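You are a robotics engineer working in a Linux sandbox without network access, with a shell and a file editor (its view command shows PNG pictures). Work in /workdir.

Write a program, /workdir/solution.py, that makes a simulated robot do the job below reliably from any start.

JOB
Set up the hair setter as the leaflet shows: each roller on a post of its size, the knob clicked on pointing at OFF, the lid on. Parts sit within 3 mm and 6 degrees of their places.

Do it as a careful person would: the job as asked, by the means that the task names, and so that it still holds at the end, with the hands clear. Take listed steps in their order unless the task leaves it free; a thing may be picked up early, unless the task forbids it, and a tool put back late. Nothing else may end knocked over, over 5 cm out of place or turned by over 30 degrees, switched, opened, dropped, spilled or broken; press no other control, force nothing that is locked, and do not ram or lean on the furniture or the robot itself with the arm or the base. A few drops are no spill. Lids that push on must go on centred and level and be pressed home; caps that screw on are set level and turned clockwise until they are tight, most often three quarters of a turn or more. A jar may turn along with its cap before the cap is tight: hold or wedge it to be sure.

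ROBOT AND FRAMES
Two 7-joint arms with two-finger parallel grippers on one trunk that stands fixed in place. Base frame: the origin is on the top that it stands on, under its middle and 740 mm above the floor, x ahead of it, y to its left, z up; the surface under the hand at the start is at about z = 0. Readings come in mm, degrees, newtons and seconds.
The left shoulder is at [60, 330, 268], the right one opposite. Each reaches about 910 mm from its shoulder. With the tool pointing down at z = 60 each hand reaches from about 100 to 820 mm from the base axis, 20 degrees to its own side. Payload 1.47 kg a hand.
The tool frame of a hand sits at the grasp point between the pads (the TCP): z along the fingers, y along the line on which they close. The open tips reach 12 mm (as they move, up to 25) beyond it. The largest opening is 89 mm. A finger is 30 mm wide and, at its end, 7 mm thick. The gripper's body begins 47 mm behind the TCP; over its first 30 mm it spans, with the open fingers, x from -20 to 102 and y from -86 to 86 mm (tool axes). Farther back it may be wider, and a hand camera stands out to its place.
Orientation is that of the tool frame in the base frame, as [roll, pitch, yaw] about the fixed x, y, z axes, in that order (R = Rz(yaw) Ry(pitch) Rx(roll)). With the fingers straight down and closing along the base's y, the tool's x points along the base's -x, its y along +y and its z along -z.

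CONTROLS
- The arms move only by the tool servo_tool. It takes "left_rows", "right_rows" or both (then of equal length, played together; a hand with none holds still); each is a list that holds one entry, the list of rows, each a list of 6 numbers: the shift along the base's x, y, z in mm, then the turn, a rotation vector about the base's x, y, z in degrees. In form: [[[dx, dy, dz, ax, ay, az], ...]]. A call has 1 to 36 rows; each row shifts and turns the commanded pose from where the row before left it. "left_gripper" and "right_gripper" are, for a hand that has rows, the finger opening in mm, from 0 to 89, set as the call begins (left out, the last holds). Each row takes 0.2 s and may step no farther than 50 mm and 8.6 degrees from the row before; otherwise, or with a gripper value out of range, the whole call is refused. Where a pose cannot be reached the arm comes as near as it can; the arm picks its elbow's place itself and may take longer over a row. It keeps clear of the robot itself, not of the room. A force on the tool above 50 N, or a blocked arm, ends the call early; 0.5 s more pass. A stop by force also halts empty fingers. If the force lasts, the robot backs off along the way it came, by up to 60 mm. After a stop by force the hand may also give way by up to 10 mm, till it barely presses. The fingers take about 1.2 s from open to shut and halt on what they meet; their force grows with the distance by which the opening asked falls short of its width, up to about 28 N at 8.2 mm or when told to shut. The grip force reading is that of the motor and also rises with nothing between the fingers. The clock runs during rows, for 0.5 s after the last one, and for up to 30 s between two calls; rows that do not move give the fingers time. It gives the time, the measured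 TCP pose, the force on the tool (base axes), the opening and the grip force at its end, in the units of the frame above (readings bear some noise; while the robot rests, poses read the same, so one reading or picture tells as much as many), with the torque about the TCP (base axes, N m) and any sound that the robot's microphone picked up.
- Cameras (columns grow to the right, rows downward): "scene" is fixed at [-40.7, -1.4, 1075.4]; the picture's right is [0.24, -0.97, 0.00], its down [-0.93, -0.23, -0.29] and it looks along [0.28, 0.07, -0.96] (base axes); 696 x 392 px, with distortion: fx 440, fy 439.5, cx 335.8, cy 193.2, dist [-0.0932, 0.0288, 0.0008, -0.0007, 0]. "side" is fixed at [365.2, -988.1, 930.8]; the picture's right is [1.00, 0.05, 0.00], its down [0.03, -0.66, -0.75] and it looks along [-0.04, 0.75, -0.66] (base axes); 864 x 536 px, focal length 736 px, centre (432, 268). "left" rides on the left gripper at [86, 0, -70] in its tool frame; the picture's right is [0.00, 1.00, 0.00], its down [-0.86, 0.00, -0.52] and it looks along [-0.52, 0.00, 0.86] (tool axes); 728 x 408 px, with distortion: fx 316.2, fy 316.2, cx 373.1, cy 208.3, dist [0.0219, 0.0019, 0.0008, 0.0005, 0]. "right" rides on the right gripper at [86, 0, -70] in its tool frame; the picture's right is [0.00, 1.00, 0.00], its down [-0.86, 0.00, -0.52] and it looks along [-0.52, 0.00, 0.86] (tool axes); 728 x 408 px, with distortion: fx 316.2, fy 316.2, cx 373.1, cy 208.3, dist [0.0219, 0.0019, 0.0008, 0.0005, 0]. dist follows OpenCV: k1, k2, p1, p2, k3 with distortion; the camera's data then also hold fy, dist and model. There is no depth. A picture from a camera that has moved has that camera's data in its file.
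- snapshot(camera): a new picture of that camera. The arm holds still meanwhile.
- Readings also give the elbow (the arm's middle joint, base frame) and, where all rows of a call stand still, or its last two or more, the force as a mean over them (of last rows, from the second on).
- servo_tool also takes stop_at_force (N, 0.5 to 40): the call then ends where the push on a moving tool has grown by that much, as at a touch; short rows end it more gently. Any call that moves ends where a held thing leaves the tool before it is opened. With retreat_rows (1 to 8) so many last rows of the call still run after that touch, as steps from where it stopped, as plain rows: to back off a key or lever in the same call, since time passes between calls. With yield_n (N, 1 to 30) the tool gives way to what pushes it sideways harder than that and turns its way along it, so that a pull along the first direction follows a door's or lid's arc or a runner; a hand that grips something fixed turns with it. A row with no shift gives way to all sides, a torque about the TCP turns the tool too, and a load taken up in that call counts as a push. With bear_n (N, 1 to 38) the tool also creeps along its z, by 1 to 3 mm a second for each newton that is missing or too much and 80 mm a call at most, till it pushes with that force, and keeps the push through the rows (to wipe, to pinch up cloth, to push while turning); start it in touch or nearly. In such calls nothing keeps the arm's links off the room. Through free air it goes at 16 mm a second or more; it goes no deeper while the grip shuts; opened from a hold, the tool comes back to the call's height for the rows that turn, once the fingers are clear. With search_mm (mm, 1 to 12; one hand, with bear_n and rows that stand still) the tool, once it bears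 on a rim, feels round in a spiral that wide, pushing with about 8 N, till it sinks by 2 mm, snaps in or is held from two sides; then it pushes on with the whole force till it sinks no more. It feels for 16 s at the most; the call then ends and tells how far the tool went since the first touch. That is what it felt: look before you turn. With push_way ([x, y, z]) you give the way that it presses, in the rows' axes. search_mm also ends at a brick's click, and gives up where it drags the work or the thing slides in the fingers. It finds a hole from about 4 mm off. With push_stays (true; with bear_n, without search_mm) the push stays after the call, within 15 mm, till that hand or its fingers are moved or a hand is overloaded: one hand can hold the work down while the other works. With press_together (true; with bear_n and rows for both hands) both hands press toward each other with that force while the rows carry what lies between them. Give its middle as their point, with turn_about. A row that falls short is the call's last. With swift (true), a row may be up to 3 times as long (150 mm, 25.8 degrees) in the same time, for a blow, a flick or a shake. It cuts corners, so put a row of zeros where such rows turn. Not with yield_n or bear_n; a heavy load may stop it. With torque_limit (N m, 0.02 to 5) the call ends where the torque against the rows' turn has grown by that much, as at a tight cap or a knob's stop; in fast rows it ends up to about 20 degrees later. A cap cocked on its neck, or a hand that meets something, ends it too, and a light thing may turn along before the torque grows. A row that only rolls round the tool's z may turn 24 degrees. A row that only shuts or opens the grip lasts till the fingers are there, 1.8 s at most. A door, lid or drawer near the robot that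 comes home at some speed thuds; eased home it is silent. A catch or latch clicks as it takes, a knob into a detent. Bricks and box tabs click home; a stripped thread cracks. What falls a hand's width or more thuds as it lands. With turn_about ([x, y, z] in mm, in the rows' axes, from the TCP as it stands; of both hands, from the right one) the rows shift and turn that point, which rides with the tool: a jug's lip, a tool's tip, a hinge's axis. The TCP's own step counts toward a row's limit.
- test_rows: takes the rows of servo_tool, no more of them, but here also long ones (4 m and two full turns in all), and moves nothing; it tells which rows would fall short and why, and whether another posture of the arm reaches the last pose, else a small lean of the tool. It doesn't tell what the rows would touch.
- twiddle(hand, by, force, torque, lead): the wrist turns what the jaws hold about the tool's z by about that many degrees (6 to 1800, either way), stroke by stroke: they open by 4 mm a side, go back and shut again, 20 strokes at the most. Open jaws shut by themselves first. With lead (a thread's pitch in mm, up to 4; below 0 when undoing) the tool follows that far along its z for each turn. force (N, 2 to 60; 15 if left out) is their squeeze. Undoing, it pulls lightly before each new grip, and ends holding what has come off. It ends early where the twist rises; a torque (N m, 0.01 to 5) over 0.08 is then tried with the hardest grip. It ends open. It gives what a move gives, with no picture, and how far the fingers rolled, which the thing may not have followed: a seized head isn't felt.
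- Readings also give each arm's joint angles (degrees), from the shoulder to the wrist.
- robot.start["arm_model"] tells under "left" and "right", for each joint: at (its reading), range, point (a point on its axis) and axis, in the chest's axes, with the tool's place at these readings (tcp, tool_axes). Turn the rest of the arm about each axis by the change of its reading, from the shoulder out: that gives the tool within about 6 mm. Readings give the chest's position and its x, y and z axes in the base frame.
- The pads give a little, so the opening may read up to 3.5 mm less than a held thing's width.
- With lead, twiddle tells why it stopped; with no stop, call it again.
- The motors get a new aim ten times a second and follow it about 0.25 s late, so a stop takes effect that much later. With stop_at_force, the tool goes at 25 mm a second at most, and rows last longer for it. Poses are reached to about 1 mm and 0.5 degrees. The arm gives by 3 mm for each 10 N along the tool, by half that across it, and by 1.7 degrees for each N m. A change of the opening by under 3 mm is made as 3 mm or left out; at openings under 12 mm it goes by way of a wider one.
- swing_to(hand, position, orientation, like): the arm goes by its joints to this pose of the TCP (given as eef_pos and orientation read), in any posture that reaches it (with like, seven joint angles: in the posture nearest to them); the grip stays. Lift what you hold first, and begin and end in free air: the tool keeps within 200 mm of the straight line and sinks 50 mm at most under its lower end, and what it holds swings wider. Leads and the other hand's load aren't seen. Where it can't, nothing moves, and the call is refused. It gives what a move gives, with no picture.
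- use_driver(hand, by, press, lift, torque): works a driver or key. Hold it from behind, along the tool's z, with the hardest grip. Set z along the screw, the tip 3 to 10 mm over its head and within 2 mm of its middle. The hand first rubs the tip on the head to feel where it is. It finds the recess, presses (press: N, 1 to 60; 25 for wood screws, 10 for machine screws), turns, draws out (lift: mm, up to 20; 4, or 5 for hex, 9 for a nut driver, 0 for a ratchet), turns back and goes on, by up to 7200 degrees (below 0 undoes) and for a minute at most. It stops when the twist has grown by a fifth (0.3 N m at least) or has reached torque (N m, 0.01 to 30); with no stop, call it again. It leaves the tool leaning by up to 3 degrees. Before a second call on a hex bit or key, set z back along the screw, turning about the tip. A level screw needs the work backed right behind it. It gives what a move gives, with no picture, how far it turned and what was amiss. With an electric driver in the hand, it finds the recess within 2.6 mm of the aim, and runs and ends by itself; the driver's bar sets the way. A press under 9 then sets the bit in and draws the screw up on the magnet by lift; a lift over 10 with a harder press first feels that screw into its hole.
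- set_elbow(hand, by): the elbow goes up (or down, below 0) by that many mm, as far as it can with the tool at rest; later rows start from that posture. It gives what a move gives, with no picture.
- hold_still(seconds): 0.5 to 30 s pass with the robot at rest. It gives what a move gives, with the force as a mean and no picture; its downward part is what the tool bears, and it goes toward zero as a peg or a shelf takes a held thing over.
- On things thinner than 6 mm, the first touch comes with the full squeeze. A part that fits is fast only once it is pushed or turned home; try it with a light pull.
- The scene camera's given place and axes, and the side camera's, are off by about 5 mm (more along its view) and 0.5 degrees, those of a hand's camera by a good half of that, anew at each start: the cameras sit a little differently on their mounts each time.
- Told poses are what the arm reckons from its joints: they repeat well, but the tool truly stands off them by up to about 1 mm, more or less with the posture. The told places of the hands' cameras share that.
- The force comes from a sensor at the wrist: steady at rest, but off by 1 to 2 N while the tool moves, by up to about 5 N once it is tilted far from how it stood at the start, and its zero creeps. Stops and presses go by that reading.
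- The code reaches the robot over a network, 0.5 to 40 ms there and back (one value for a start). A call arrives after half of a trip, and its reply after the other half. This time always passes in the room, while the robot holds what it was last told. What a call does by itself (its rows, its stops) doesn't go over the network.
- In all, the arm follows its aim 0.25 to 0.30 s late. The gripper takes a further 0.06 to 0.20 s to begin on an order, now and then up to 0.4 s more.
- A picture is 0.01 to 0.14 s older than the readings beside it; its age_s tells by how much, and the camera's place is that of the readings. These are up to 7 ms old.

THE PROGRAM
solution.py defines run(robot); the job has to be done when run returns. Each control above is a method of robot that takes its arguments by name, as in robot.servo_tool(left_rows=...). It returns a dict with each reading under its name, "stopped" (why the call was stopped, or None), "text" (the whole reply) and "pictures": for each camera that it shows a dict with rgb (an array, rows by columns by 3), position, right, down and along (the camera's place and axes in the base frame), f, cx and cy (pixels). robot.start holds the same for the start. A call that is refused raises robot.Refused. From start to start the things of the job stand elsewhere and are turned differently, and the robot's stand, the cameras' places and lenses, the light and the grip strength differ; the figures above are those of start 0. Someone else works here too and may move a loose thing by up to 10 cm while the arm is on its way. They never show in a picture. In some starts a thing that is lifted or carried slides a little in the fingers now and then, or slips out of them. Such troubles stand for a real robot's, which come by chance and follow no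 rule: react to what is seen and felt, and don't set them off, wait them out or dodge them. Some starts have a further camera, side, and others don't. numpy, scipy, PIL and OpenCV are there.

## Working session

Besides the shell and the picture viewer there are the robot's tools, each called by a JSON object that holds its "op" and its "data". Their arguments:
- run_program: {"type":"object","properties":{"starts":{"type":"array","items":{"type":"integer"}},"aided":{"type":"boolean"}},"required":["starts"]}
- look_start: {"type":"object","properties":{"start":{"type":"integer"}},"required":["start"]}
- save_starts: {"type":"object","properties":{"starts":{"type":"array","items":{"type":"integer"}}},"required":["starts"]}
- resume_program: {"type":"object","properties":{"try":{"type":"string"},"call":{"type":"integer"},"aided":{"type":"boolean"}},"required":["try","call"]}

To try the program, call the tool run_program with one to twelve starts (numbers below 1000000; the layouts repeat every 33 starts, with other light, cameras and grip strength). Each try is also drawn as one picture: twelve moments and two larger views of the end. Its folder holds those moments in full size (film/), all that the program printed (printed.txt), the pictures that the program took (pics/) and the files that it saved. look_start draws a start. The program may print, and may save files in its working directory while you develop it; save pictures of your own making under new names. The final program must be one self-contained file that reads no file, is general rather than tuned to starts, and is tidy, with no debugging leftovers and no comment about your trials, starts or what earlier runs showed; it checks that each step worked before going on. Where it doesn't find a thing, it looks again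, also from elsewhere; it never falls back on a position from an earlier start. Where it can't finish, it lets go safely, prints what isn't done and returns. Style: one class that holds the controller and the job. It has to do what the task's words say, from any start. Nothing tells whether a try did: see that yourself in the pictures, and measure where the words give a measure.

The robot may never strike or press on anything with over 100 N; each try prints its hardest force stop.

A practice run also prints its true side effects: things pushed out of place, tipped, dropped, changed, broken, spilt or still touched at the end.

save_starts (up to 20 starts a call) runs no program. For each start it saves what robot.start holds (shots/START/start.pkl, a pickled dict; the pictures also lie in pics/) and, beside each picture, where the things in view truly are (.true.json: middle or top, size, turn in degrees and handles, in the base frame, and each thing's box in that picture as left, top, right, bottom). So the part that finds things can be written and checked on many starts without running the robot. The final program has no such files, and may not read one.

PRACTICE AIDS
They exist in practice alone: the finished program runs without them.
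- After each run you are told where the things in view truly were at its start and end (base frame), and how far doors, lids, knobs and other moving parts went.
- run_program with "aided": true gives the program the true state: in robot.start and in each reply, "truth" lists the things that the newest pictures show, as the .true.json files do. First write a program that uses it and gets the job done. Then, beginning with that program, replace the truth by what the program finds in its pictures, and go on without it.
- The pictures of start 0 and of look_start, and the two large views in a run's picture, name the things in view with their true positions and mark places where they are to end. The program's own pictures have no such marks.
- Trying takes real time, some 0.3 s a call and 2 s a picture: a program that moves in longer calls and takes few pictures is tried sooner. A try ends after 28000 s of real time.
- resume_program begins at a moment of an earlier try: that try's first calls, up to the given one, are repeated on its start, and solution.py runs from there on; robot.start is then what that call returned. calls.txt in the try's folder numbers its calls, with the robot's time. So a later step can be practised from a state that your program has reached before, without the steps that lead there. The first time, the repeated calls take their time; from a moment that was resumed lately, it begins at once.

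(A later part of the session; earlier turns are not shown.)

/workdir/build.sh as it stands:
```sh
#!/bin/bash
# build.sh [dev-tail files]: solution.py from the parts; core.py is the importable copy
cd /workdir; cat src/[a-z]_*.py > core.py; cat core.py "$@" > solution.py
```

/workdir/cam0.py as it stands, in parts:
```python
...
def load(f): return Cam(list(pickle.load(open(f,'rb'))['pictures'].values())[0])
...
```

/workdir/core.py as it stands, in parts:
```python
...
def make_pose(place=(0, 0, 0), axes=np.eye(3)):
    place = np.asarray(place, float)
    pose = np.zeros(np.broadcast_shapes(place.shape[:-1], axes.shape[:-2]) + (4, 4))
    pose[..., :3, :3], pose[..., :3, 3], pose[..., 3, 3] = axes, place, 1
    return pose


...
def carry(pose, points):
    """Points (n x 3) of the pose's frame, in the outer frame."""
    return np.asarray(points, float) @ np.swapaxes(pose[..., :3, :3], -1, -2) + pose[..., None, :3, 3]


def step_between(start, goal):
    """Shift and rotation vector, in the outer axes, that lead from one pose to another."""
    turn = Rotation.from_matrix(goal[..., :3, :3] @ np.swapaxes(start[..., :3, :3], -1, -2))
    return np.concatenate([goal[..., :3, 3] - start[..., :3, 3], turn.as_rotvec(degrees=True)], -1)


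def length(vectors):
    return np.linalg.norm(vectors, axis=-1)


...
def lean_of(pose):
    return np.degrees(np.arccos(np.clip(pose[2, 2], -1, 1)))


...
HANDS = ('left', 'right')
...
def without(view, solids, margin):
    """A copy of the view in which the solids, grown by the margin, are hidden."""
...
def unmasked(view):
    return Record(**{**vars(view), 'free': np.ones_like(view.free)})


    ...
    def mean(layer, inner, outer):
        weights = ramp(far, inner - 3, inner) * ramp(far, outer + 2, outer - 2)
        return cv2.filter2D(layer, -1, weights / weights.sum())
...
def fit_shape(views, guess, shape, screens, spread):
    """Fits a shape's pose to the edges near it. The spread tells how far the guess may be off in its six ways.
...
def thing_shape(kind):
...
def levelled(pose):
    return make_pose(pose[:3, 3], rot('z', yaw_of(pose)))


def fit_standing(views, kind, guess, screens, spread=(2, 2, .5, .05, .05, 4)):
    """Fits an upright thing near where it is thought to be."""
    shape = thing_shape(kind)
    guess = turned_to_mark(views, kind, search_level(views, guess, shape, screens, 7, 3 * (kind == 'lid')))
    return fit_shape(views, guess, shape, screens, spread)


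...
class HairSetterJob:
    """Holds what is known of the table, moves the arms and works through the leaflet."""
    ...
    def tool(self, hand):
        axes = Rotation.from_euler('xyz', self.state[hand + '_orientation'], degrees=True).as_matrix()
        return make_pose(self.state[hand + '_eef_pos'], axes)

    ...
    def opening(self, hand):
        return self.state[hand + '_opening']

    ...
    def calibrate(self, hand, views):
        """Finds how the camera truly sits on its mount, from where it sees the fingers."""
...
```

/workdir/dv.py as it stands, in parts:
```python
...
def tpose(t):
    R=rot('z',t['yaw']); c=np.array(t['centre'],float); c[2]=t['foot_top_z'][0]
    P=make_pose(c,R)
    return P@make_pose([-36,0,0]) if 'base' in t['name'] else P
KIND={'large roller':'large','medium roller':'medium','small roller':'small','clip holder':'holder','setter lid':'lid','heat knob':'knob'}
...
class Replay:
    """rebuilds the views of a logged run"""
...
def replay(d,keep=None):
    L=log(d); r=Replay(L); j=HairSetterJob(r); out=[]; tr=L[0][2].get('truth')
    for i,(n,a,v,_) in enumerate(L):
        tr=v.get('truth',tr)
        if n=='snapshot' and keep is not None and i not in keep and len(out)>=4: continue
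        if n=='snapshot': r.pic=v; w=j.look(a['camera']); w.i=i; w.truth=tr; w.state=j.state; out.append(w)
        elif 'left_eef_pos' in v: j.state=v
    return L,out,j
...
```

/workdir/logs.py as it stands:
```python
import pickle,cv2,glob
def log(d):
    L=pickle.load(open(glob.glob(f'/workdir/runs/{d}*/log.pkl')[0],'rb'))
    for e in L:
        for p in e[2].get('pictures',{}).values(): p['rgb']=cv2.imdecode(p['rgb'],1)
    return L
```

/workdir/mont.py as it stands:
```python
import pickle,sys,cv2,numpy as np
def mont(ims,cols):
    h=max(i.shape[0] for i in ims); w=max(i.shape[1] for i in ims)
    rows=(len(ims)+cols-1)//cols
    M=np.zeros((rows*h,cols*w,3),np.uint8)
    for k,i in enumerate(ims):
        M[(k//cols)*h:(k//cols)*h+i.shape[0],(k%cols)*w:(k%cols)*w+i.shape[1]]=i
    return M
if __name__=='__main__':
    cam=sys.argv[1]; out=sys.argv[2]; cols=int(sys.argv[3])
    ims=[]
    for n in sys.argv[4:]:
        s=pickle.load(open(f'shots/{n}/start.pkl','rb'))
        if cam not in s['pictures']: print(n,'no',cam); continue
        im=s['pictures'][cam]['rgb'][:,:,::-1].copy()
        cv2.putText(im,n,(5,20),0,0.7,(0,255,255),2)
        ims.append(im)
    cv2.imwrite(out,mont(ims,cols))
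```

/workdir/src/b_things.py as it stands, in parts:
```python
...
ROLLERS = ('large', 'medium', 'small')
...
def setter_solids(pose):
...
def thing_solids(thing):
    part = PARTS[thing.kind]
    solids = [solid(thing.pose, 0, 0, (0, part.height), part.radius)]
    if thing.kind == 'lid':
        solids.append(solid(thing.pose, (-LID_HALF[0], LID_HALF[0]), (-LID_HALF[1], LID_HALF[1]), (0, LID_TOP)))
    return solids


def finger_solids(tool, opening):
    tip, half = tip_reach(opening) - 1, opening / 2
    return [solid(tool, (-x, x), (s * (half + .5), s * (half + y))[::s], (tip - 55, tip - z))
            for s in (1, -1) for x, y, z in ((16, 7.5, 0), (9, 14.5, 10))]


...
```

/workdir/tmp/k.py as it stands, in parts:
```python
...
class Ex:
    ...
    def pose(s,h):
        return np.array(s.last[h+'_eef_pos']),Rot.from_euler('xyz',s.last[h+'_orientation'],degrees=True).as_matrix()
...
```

View /workdir/start0/pics/000_side.png

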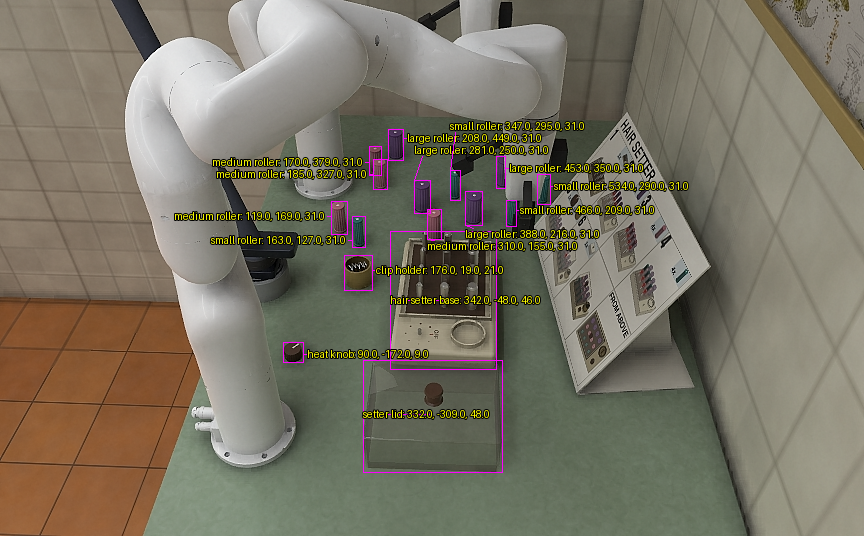

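```bash
cd /workdir && tail -n 16 runs/009_start41/printed.txt | cut -c1-260 && OMP_NUM_THREADS=1 python -c "
from logs import log
L=log('009_start41')
for i,(n,a,v,t) in enumerate(L):
    if 10<i<36: print(i,n,{k:(len(x[0]) if 'rows' in k else x) for k,x in a.items() if k not in('position','orientation','like')},v.get('t'),round(t))
print(L[30][2]['text'])
print(L[30][2]['truth'][:3])
"
```

```text
      ['the left tool went since the first touch: [-0.2, 3.4, -27.4]', 'head pan, tilt: [-5.5, 64.1]', 'stopped in row 5 (left hand): it sank and bears again, or is held from two sides; the commanded pose is now the measured one']
knob [ 262. -249.] left 0 278.9
   pre [ 0.1  0.  28.9] F [-0.5, -0.3, 0.0] op 29.6 24.5  {} [407.0, -138.0, 81.0] 3.0 0
   down [0 0] [0.7 0.6 8. ] F [-0.5, -0.4, -0.4] op 29.6 24.3 stopped in row 2 (left ha {} [407.0, -138.0, 60.0] 3.0 0
   search [-0.5  1.1  0.4] F [-1.3, 0.6, 2.1] op 29.6 23.7 stopped in row 5 (left ha {} [406.0, -138.0, 53.0] 3.0 1
      ['the left tool went since the first touch: [-1.0, 0.7, 0.2]', 'head pan, tilt: [-5.5, 64.1]', 'stopped in row 5 (left hand): it sank and bears again, or is held from two sides; the commanded pose is now the measured one']
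holder [ 183. -477.] right -15 308.5
   pre [ 0.8  0.3 29.3] F [0.2, -0.4, -0.7] op 48.8 22.6  {} [401.0, -59.0, 88.0] -173.0 0
   down [0 0] [-0.6  1.  11.9] F [-0.6, 0.2, 0.3] op 48.8 22.5 stopped in row 2 (right h {} [400.0, -59.0, 71.0] -173.0 0
   search [-0.8 -2.1  4.5] F [3.0, 3.9, 5.4] op 48.3 27.3  {} [400.0, -61.0, 63.0] -170.0 1
      ['the right tool went since the first touch: [-0.2, -3.1, 0.1]', 'head pan, tilt: [-5.5, 64.1]']
lid [ 386. -444.] right 0 357.7
   pre [-0.2 -0.  70. ] F [0.1, -0.4, -1.8] op 27.2 24.8  {} [267.0, -110.0, 158.0] -175.0 0
   down [0 0] [-0.2 -0.2  6.9] F [0.4, -0.4, -1.6] op 27.2 24.3 stopped in row 3 (right h {} [266.0, -110.0, 95.0] -175.0 0
   search [-0.1  0.3  6.9] F [-7.8, -9.0, 19.0] op 27.2 24.7  {} [266.0, -110.0, 95.0] -175.0 0
      ['head pan, tilt: [-5.5, 64.1]']
11 servo_tool {'right_rows': 2, 'right_gripper': 16.0} 13.2 10
12 snapshot {'camera': 'right'} None 10
13 swing_to {'hand': 'right'} 24.5 23
14 servo_tool {'left_rows': 2, 'left_gripper': 46.0} 26.1 25
15 swing_to {'hand': 'left'} 28.6 26
16 servo_tool {'left_rows': 2} 29.5 26
17 snapshot {'camera': 'left'} None 27
18 servo_tool {'left_rows': 5} 31.2 28
19 snapshot {'camera': 'left'} None 29
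20 servo_tool {'left_rows': 3, 'stop_at_force': 4} 33.6 30
21 servo_tool {'left_rows': 2, 'left_gripper': 22.0} 35.1 31
22 snapshot {'camera': 'left'} None 32
23 servo_tool {'left_rows': 6} 37.1 34
24 snapshot {'camera': 'left'} None 35
25 swing_to {'hand': 'left'} 39.3 38
26 servo_tool {'left_rows': 1} 40.1 39
27 snapshot {'camera': 'left'} None 39
28 servo_tool {'left_rows': 2} 41.3 41
29 snapshot {'camera': 'left'} None 42
30 servo_tool {'left_rows': 3, 'stop_at_force': 5} 45.4 47
31 snapshot {'camera': 'left'} None 47
32 servo_tool {'left_rows': 2, 'left_gripper': 38.0} 46.9 49
33 servo_tool {'left_rows': 5} 48.5 50
34 snapshot {'camera': 'left'} None 50
35 servo_tool {'left_rows': 2, 'left_gripper': 46.0} 51.2 53
t: 45.4
left_eef_pos: [193.3, -75.5, 107.1]
left_orientation: [-179.6, 0.1, 139.5]
left_wrist_force: [-0.1, 0.2, 0.6]
left_torque: [0.0, -0.02, 0.01]
left_opening: 31.7
left_grip_force: 23.4
left_joint angles: [67.3, 2.4, 4.4, 136.1, 0.1, 41.3, -148.9]
left_elbow: [81.3, 268.9, 559.1]
right_eef_pos: [231.8, -329.9, 790.1]
right_orientation: [180.0, -55.0, 0.1]
right_wrist_force: [-0.5, -0.4, -0.2]
right_torque: [0.05, -0.09, 0.1]
right_opening: 15.7
right_grip_force: 0.0
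right_joint angles: [0.1, -40.0, 0.0, 64.9, 0.1, 100.1, 0.0]
right_elbow: [-87.8, -330.0, 526.1]
left joints allow a turn about the tool's z of: [20.0, -320.0]
chest position: [0.0, -0.0, 268.1]
chest axes: [[1.0, 0.0, 0.0], [0.0, 1.0, 0.0], [0.0, 0.0, 1.0]]
head pan, tilt: [-5.5, 64.1]
stopped in row 3 (left hand): the force on the tool changed by as much as was asked; the commanded pose now lies on the row's line, as far along as the tool got
[{'name': 'hair setter base', 'centre': [301.0, -109.0, 46.0], 'size': [285.0, 172.0, 92.0], 'yaw': 5.0, 'tilt': 0, 'foot_top_z': [0.0, 92.0]}, {'name': 'large roller', 'centre': [430.0, 101.0, 31.0], 'size': [32.0, 32.0, 62.0], 'yaw': -2.0, 'tilt': 0, 'foot_top_z': [0.0, 62.0]}, {'name': 'large roller', 'centre': [192.0, -74.0, 73.0], 'size': [32.0, 32.0, 62.0], 'yaw': 5.0, 'tilt': 0, 'foot_top_z': [42.0, 104.0]}]
```

```bash
cd /workdir && ./build.sh && cat > t8.py <<'EOF'
from dv import *
import sys
for d in sys.argv[1:]:
    L,W,j=replay(d)
    for k,h in enumerate(HANDS): j.calibrate(h,W[2*k:2*k+2]); print(h,j.mounts[h][:3,3])
    for v in W[4:]:
        v.pose=v.pose@j.mounts[v.camera]; tcp=v.tool[:3,3]
        T=[Record(kind=KIND[t['name']],pose=tpose(t)) for t in v.truth if t['name'] in KIND]
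        S=[tpose(t) for t in v.truth if 'base' in t['name']]
        t=min(T,key=lambda t:length(t.pose[:3,3]+[0,0,40]-tcp)); nxt=L[v.i+1]
        if 'stop_at_force' not in nxt[1]: continue
        scr=[b for o in T if o is not t for b in thing_solids(o)]
        if t.pose[2,3]<3:
            out=[]
            for sz in (.05,.5,5):
                f=fit_standing([v],t.kind,t.pose,scr,(2,2,sz,.05,.05,4)); e=(f.pose-t.pose)[:3,3]; out.append(np.r_[(e@levelled(v.tool)[:3,:3])[:2],e[2]])
            print(v.camera[0],'take',t.kind,*out,round(f.share,2))
        else:
            w=without(v,thing_solids(t)[:1],2); out=[]; P=make_pose(carry(np.linalg.inv(S[0]),[[*t.pose[:2,3],42]])[0])
            for sp in ((2,2,.05,.02,.02,1),(2,2,1,.3,.3,1),(2,2,5,.02,.02,1)):
                f=fit_shape([w],S[0],setter_shape,scr+setter_solids(S[0])[1:],sp); e=(f.pose@P-S[0]@P)[:3,3]; out.append(np.r_[(e@levelled(v.tool)[:3,:3])[:2],e[2],lean_of(f.pose),f.share])
            print(v.camera[0],'  put',t.kind,*out)
EOF
OMP_NUM_THREADS=1 python t8.py 009_start41
```

```text
left [ 1.22 -2.65 -5.39]
right [ 2.96 -5.06  3.45]
l take large [-0.34  0.22 -0.01] [-0.57  0.22 -0.29] [-0.75  0.22 -0.53] 0.94
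l   put large [-0.43  0.52 -0.    0.    0.9 ] [-0.48  0.51 -0.2   0.11  0.9 ] [-0.46  0.52 -0.09  0.    0.9 ]
l take large [-0.77  0.02 -0.01] [-1.45  0.07 -0.63] [-1.96  0.1  -1.1 ] 0.88
l   put large [-0.82 -0.85  0.02  0.01  0.98] [-0.76 -0.79  0.08  0.14  0.98] [-0.68 -0.81  0.3   0.01  0.98]
l take large [-0.37 -0.65 -0.01] [-0.85 -0.69 -0.61] [-1.28 -0.69 -1.17] 0.82
l   put large [-0.9 -0.5 -0.   0.   1. ] [-0.91 -0.5  -0.12  0.12  1.  ] [-0.91 -0.51 -0.03  0.    1.  ]
l take large [-0.86 -0.09 -0.01] [-1.53 -0.07 -0.81] [-2.24 -0.04 -1.72] 0.88
l   put large [-1.02 -1.54  0.01  0.    0.99] [-1.03 -1.51 -0.    0.2   0.99] [-1.01 -1.52  0.14  0.    0.99]
r take medium [-0.54  0.04 -0.01] [-0.87  0.04 -0.44] [-1.29  0.05 -0.96] 0.93
r   put medium [-0.74 -0.57 -0.01  0.02  0.99] [-0.79 -0.62 -0.24  0.36  0.99] [-0.73 -0.56  0.04  0.02  0.99]
r take medium [-0.64 -0.71 -0.  ] [-0.78 -0.71 -0.18] [-0.92 -0.7  -0.36] 0.93
r   put medium [-1.49 -0.3  -0.01  0.    1.  ] [-1.5  -0.35 -0.04  0.22  1.  ] [-1.52 -0.31 -0.17  0.    1.  ]
r take small [-0.13 -0.4  -0.  ] [-0.14 -0.4  -0.01] [-0.16 -0.4  -0.04] 0.94
r   put small [-0.62 -0.78  0.    0.01  0.94] [-0.62 -0.82 -0.01  0.32  0.93] [-0.61 -0.78  0.05  0.01  0.94]
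l take small [-0.24 -0.79 -0.01] [-0.52 -0.79 -0.36] [-1.25 -0.81 -1.28] 0.85
l   put small [ 0.42  1.17 -0.01  0.01  0.94] [ 0.37  1.19 -0.13  0.13  0.94] [ 0.35  1.17 -0.29  0.    0.94]
l take small [ 1.2  -0.06 -0.  ] [ 1.07 -0.06 -0.19] [ 0.88 -0.06 -0.44] 0.97
l   put small [ 0.72 -0.12 -0.03  0.    0.97] [ 0.59 -0.04 -0.37  0.08  0.97] [ 0.6  -0.09 -0.36  0.    0.97]
l take knob [ 1.07 -0.43 -0.  ] [ 0.96 -0.44 -0.16] [ 0.77 -0.44 -0.43] 0.99
l   put knob [-0.76  0.61 -0.03  0.01  0.89] [-0.79  0.55 -0.13  0.2   0.91] [-0.89  0.58 -0.3   0.    0.91]
r take holder [ 0.26  0.56 -0.01] [ 0.13  0.56 -0.14] [ 0.12  0.57 -0.14] 1.0
r   put holder [-0.67  0.48 -0.05  0.01  0.89] [-0.63  0.23 -0.27  0.22  0.9 ] [-0.75  0.29 -0.34  0.    0.9 ]
r take lid [-0.35  0.87 -0.  ] [-0.36  0.86 -0.03] [-0.36  0.86 -0.04] 0.99
r   put lid [-0.02  0.21  0.01  0.    0.98] [0.05 0.14 0.24 0.27 0.97] [-0.02  0.24  0.2   0.    0.98]Traceback (most recent call last):
  File "/workdir/t8.py", line 10, in <module>
    t=min(T,key=lambda t:length(t.pose[:3,3]+[0,0,40]-tcp)); nxt=L[v.i+1]
                                                                 ~^^^^^^^
IndexError: list index out of range
```

```bash
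cd /workdir && cat > t9.py <<'EOF'
from dv import *
import sys
L=log(sys.argv[1]); j=HairSetterJob(Replay(L)); prev=None
for i,(n,a,v,_) in enumerate(L):
    if 'left_eef_pos' in v: j.state=v
    if 'truth' not in v or n=='snapshot': continue
    for h in HANDS:
        if j.state[h+'_grip_force']>10 and j.opening(h)>15:
            T=j.tool(h); t=min([t for t in v['truth'] if t['name'] in KIND],key=lambda t:length(np.array(t['centre'])+[0,0,20]-T[:3,3]))
            if prev is None or i-prev>3: print('\n',i,t['name'],end=' ')
            prev=i; print(np.round((np.array(t['centre'])-T[:3,3])@T[:3,:3]).astype(int).tolist(),t['tilt'],end=' ')
EOF
OMP_NUM_THREADS=1 python t9.py 009_start41 | sed 's/, /,/g'
```

```text
 21 large roller [2,0,34] 0 [2,1,34] 1 [1,0,34] 0 [1,0,35] 0 [1,0,34] 0 [2,1,34] 0 
 42 large roller [7,-1,33] 0 [6,-1,33] 1 [7,-1,33] 0 [7,-1,34] 0 [7,0,34] 0 [7,-1,33] 0 [6,0,34] 1 
 65 large roller [2,-1,34] 0 [2,0,34] 1 [2,0,34] 0 [2,0,34] 0 [2,0,33] 0 [2,0,34] 1 
 86 large roller [1,0,34] 0 [2,0,35] 0 [2,0,35] 0 [2,0,35] 0 [2,0,35] 0 [2,0,34] 3 [2,0,34] 0 
 112 medium roller [2,0,34] 0 [2,0,34] 0 [2,0,34] 0 [2,0,34] 0 [2,0,34] 0 [2,-1,34] 1 
 133 medium roller [2,-1,35] 0 [0,0,36] 0 [1,0,34] 1 [1,0,35] 1 [2,0,35] 0 [0,-1,35] 1 [1,0,35] 0 
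 156 small roller [1,0,36] 0 [1,0,35] 0 [2,0,35] 1 [2,0,36] 1 [1,0,35] 0 [1,0,35] 0 
 178 small roller [0,0,36] 1 [0,0,36] 1 [0,-1,35] 30 [1,-1,36] 1 [0,0,36] 1 [0,-1,35] 1 [1,0,36] 1 
 200 small roller [-1,0,35] 0 [-1,0,34] 0 [0,-1,35] 0 [0,0,34] 0 [-1,-1,35] 0 [-2,0,35] 3 [-2,-1,35] 1 
 223 heat knob [-1,0,20] 0 [0,0,20] 0 [0,0,20] 0 [-1,0,21] 0 [-1,1,21] 0 [0,0,21] 0 [0,0,20] 1 
 248 clip holder [4,0,23] 0 [4,0,23] 0 [5,1,23] 0 [5,0,23] 0 [5,0,23] 0 [5,1,22] 0 [5,0,23] 1 
 272 setter lid [3,0,55] 0 [3,0,56] 0 [3,0,56] 0 [3,0,56] 0 [3,0,56] 0 [3,0,56] 0 [3,0,56] 0 
```

```bash
cd /workdir && head -n 12 runs/009_start41/printed.txt | cut -c1-200 && OMP_NUM_THREADS=1 python -c "
from dv import *
L=log('009_start41')
for i,(n,a,v,t) in enumerate(L):
    if 35<i<52 or 241<i<262:
        h='left' if i<100 else 'right'
        if h+'_eef_pos' in v: p=np.array(v[h+'_eef_pos'])
        t=min([t for t in v['truth'] if t['name'] in KIND],key=lambda t:length(np.array(t['centre'])[:2]-p[:2]))
        print(i,n,np.sum(a.get(h+'_rows',[[0]])[0],0),v.get(h+'_eef_pos'),v.get(h+'_orientation'),t['centre'],(v.get('stopped') or '')[:30])
"; grep -n "def fit_standing" -A14 runs/009_start41/solution.py
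```

```text
large [348. 273.] left 0 13.2
   pre [-0.   0.5 69.7] F [-0.1, -0.4, -0.3] op 31.7 22.8  {} [192.0, -74.0, 144.0] 5.0 0
   down [0 0] [ 0.5 -0.2 -1.4] F [-0.1, 0.2, 0.6] op 31.7 23.4 stopped in row 3 (left ha {} [192.0, -74.0, 73.0] 5.0 0
large [209. 369.] left -15 48.5
   pre [ 0.3 -0.1 69.3] F [0.3, 0.0, -0.5] op 31.2 24.9  {} [332.0, -63.0, 143.0] 170.0 0
   down [1.5 0. ] [-0.6  0.4  8.6] F [-2.3, -0.9, -1.0] op 31.2 25.2 stopped in row 3 (left ha {} [331.0, -62.0, 83.0] 170.0 0
   search [-2.1  3.  -1.1] F [0.6, -1.8, 7.4] op 31.2 24.6  {} [329.0, -60.0, 73.0] 169.0 1
      ['the left tool went since the first touch: [-1.5, 2.5, 0.0]', 'head pan, tilt: [-5.5, 64.1]']
large [432.  97.] left 0 92.6
   pre [ 0.2  0.3 69.9] F [-0.1, -0.2, -0.6] op 32.0 24.1  {} [239.0, -69.0, 145.0] -12.0 0
   down [0 3] [-0.7  0.9 -1. ] F [-1.4, -2.7, 3.1] op 32.0 23.7  {} [238.0, -69.0, 73.0] -12.0 1
large [225.  93.] left 0 114.4
36 swing_to 0 [213.1, 369.1, 203.6] [-179.9, 14.9, 0.1] [209.0, 371.0, 31.0] 
37 servo_tool [ 0.62 -0.09  0.39 -0.09  0.1  -0.07] [214.4, 368.7, 204.8] [-179.9, 15.0, -0.1] [209.0, 371.0, 31.0] 
38 snapshot 0 None None [209.0, 371.0, 31.0] 
39 servo_tool [  -2.27    2.06 -104.66   -0.09   -0.      0.13] [211.4, 371.2, 99.4] [-179.9, 15.0, -0.1] [209.0, 371.0, 31.0] 
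40 snapshot 0 None None [209.0, 371.0, 31.0] 
41 servo_tool [ -0.24  -0.36 -34.64  -0.09  -0.     0.13] [211.2, 370.7, 64.8] [179.6, 15.1, 0.3] [209.0, 371.0, 31.0] 
42 servo_tool [0. 0. 0. 0. 0. 0.] [211.2, 370.7, 64.9] [179.6, 15.1, 0.3] [209.0, 371.0, 31.0] 
43 snapshot 0 None None [209.0, 371.0, 31.0] 
44 servo_tool [ -0.04   0.14 138.22   0.39  -0.1   -0.4 ] [211.5, 370.3, 203.6] [-179.9, 15.0, -0.1] [209.0, 371.0, 170.0] 
45 snapshot 0 None None [209.0, 371.0, 170.0] 
46 swing_to 0 [334.1, -64.2, 204.0] [179.3, 15.2, 4.6] [332.0, -64.0, 170.0] 
47 servo_tool [0. 0. 0. 0. 0. 0.] [334.3, -64.0, 204.3] [179.3, 15.2, 4.7] [332.0, -64.0, 170.0] 
48 snapshot 0 None None [332.0, -64.0, 170.0] 
49 servo_tool [ -0.9    0.85 -26.1    0.3   -0.08   0.18] [334.0, -63.0, 177.5] [179.8, 15.1, 5.3] [332.0, -63.0, 143.0] 
50 snapshot 0 None None [332.0, -63.0, 143.0] 
51 servo_tool [  1.16   0.07 -73.3   -0.19  -0.03  -0.3 ] [333.1, -62.5, 116.8] [179.9, 15.1, 4.7] [331.0, -62.0, 83.0] stopped in row 3 (left hand): 
242 swing_to 0 [186.1, -480.2, 199.6] [179.9, 15.0, -44.9] [182.0, -472.0, 21.0] 
243 servo_tool [ 0.04  0.11  0.4   0.07 -0.07 -0.13] [186.2, -480.3, 199.8] [179.9, 15.0, -44.9] [182.0, -472.0, 21.0] 
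244 snapshot 0 None None [182.0, -472.0, 21.0] 
245 servo_tool [  -3.28    7.99 -123.52    0.07   -0.07   -0.13] [182.5, -471.5, 76.7] [-179.7, 15.0, -45.3] [182.0, -472.0, 21.0] 
246 snapshot 0 None None [182.0, -472.0, 21.0] 
247 servo_tool [  0.65  -1.1  -32.85  -0.2    0.2    0.38] [182.9, -472.4, 43.7] [179.9, 15.0, -44.8] [182.0, -472.0, 21.0] 
248 servo_tool [0. 0. 0. 0. 0. 0.] [183.2, -472.4, 44.1] [179.9, 15.0, -44.9] [182.0, -471.0, 21.0] 
249 snapshot 0 None None [182.0, -471.0, 21.0] 
250 servo_tool [ -0.05  -0.2  159.48   0.07  -0.07  -0.13] [183.1, -473.3, 203.4] [179.9, 15.0, -44.8] [182.0, -472.0, 180.0] 
251 snapshot 0 None None [182.0, -472.0, 180.0] 
252 swing_to 0 [402.9, -61.9, 199.5] [179.9, 14.9, -39.8] [402.0, -62.0, 176.0] 
253 servo_tool [0. 0. 0. 0. 0. 0.] [402.1, -60.7, 200.4] [179.9, 14.9, -39.8] [401.0, -60.0, 177.0] 
254 snapshot 0 None None [401.0, -60.0, 177.0] 
255 servo_tool [ -0.17   1.66 -88.3    0.05   0.06   0.08] [402.5, -59.5, 111.4] [179.6, 15.0, -39.8] [401.0, -59.0, 88.0] 
256 snapshot 0 None None [401.0, -59.0, 88.0] 
257 servo_tool [ -0.81  -0.3  -33.27   0.21  -0.2    0.02] [401.1, -58.8, 94.0] [-179.8, 15.0, -39.7] [400.0, -59.0, 71.0] stopped in row 2 (right hand):
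258 snapshot 0 None None [400.0, -59.0, 71.0] 
259 servo_tool [0. 0. 0. 0. 0. 0.] [400.9, -61.9, 86.6] [-178.8, 15.0, -35.0] [400.0, -61.0, 63.0] 
260 snapshot 0 None None [400.0, -61.0, 63.0] 
261 servo_tool [0. 0. 0. 0. 0. 0.] [400.8, -61.9, 86.5] [-178.8, 15.0, -35.0] [400.0, -61.0, 63.0] 
703:def fit_standing(views, thing, screens):
704-    """Fits an upright thing near where it is thought to be."""
705-    shape = thing_shape(thing.kind)
706-    guess = make_pose(thing.pose[:3, 3] * [1, 1, 0], rot('z', yaw_of(thing.pose)))
707-    guess = turned_to_mark(views, thing.kind, search_level(views, guess, shape, screens, 7, 3 * (thing.kind == 'lid')))
708-    return fit_shape(views, guess, shape, screens, (2, 2, .5, .05, .05, 4))
709-
710-
711-def find_things(views, table, screens, counts):
712-    """Finds so many upright things of each kind."""
713-    things, rest = [], [without(view, screens, 3) for view in views]
714-    for kind in ROLLERS + ('holder', 'lid', 'knob'):
715-        found = [Record(kind=kind, pose=pose, score=score)
716-                 for pose, score in find_standing(views if kind in ROLLERS else rest, kind, table, counts[kind])]
717-        for thing in found if kind == 'lid' else []:
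```

```bash
cd /workdir && cat > t10.py <<'EOF'
from dv import *
import sys,os
if not os.path.exists('tmp/held.pkl'):
    L,W,j=replay('009_start41'); D=[]
    for k,h in enumerate(HANDS): j.calibrate(h,W[2*k:2*k+2])
    held=None
    for v in W[4:]:
        v.pose=v.pose@j.mounts[v.camera]; tcp=v.tool[:3,3]; h=v.camera
        T=[Record(kind=KIND[t['name']],pose=tpose(t)) for t in v.truth if t['name'] in KIND]
        t=min(T,key=lambda t:length(t.pose[:3,3]+[0,0,40]-tcp)); scr=[b for o in T if o is not t for b in thing_solids(o)]
        if v.state[h+'_grip_force']<10:
            held=None
            if t.pose[2,3]<3: P=fit_standing([v],t.kind,t.pose,scr).pose
        else:
            if held is None: held=np.linalg.inv(v.tool)@P; held[1,3]=0; n=0
            n+=1
            if n<5: del v.layers,v.colours; D.append((v,t.kind,held))
    pickle.dump(D,open('tmp/held.pkl','wb'))
D=pickle.load(open('tmp/held.pkl','rb'))
def variant(name,m,nobrim):
    R={}
    for v,kind,held in D:
        sh=thing_shape(kind); F=finger_solids(v.tool,v.opening); w=unmasked(v)
        if m is not None: w=without(w,F,m)
        def s2(a,b):
            e=sh(a,b)
            return e[e[:,11]!=4] if nobrim and kind in ROLLERS else e
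        f=fit_shape([w],v.tool@held,s2,F,(3,3,3,3,3,4)); e=step_between(held,np.linalg.inv(v.tool)@f.pose)
        R.setdefault(kind,[]).append(np.r_[e,f.share,f.count])
    print(name)
    for k,r in R.items(): print('  ',k[:5].ljust(5),np.mean(r,0),np.std(r,0)[:7],np.min(r,0)[6].round(2))
variant('plain',None,0); variant('m2',2,0); variant('m2 nobrim',2,1);  variant('m4 nobrim',4,1)
EOF
OMP_NUM_THREADS=1 python t10.py
```

```text
plain
   large [ 0.66  0.23 -0.02 -0.11  0.8  -0.    0.75 93.06] [0.68 0.49 0.63 0.25 0.36 0.05 0.07] 0.65
   mediu [ 0.71  0.02  0.44  0.12  1.19 -0.02  0.79 91.5 ] [0.74 0.24 0.41 0.06 0.45 0.03 0.03] 0.74
   small [ 0.14 -0.12  0.79  0.19  1.24  0.    0.8  86.33] [0.49 0.36 0.45 0.36 0.35 0.03 0.03] 0.72
   knob  [-0.45 -0.03  0.47  0.5   1.05 -0.7   0.8  68.  ] [0.28 0.12 0.46 0.55 0.75 0.33 0.04] 0.75
   holde [ -0.41   0.25   0.31   0.1   -0.2   -0.03   0.86 126.  ] [0.07 0.19 0.04 0.02 0.03 0.   0.01] 0.85
   lid   [ -0.03  -0.18   0.15   0.06  -0.29   0.03   0.84 123.75] [0.14 0.14 0.13 0.02 0.06 0.03 0.09] 0.74
m2
   large [ 0.99  0.23 -0.5  -0.13  0.52  0.01  0.86 71.69] [0.61 0.49 0.59 0.22 0.29 0.03 0.09] 0.69
   mediu [ 1.22  0.03 -0.07  0.13  1.02  0.    0.89 65.  ] [0.36 0.17 0.42 0.09 0.14 0.02 0.02] 0.85
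   small [ 0.55 -0.13  0.04  0.19  0.73  0.    0.92 58.75] [0.43 0.38 0.62 0.36 0.44 0.01 0.03] 0.86
   knob  [-0.63 -0.03  0.61  0.32  0.95 -0.68  0.88 44.  ] [0.37 0.07 0.54 0.21 0.72 0.2  0.08] 0.8
   holde [-0.32  0.24  0.2   0.02 -0.19 -0.    1.   92.25] [0.05 0.19 0.03 0.03 0.03 0.01 0.  ] 0.99
   lid   [ -0.03  -0.17   0.15   0.07  -0.3    0.03   0.86 116.25] [0.13 0.14 0.12 0.02 0.05 0.04 0.1 ] 0.75
m2 nobrim
   large [ 0.93  0.23 -0.45 -0.13  0.49  0.    0.88 67.56] [0.66 0.49 0.66 0.23 0.31 0.03 0.07] 0.77
   mediu [ 1.29  0.02 -0.22  0.22  0.84 -0.    0.88 58.88] [0.35 0.17 0.35 0.08 0.16 0.02 0.03] 0.85
   small [ 0.5  -0.12  0.15  0.2   0.81  0.01  0.95 55.25] [0.49 0.38 0.36 0.36 0.15 0.01 0.02] 0.92
   knob  [-0.63 -0.03  0.61  0.32  0.95 -0.68  0.88 44.  ] [0.37 0.07 0.54 0.21 0.72 0.2  0.08] 0.8
   holde [-0.32  0.24  0.2   0.02 -0.19 -0.    1.   92.25] [0.05 0.19 0.03 0.03 0.03 0.01 0.  ] 0.99
   lid   [ -0.03  -0.17   0.15   0.07  -0.3    0.03   0.86 116.25] [0.13 0.14 0.12 0.02 0.05 0.04 0.1 ] 0.75
m4 nobrim
   large [ 1.01  0.24 -0.57 -0.14  0.43  0.02  0.9  60.69] [0.61 0.5  0.61 0.23 0.25 0.02 0.06] 0.79
   mediu [ 1.38  0.03 -0.41  0.22  0.68 -0.    0.87 50.25] [0.35 0.19 0.35 0.09 0.15 0.02 0.04] 0.84
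   small [ 0.62 -0.12 -0.07  0.2   0.67  0.    0.95 47.83] [0.48 0.39 0.39 0.37 0.15 0.01 0.02] 0.9
   knob  [-0.69 -0.01  0.7   0.21  0.99 -0.43  0.88 35.  ] [0.37 0.09 0.54 0.18 0.76 0.26 0.09] 0.8
   holde [-0.32  0.23  0.2   0.03 -0.18 -0.01  1.   84.  ] [0.05 0.19 0.04 0.02 0.02 0.01 0.  ] 1.0
   lid   [ -0.04  -0.16   0.17   0.05  -0.31   0.03   0.86 108.25] [0.12 0.13 0.12 0.02 0.04 0.04 0.1 ] 0.75
```

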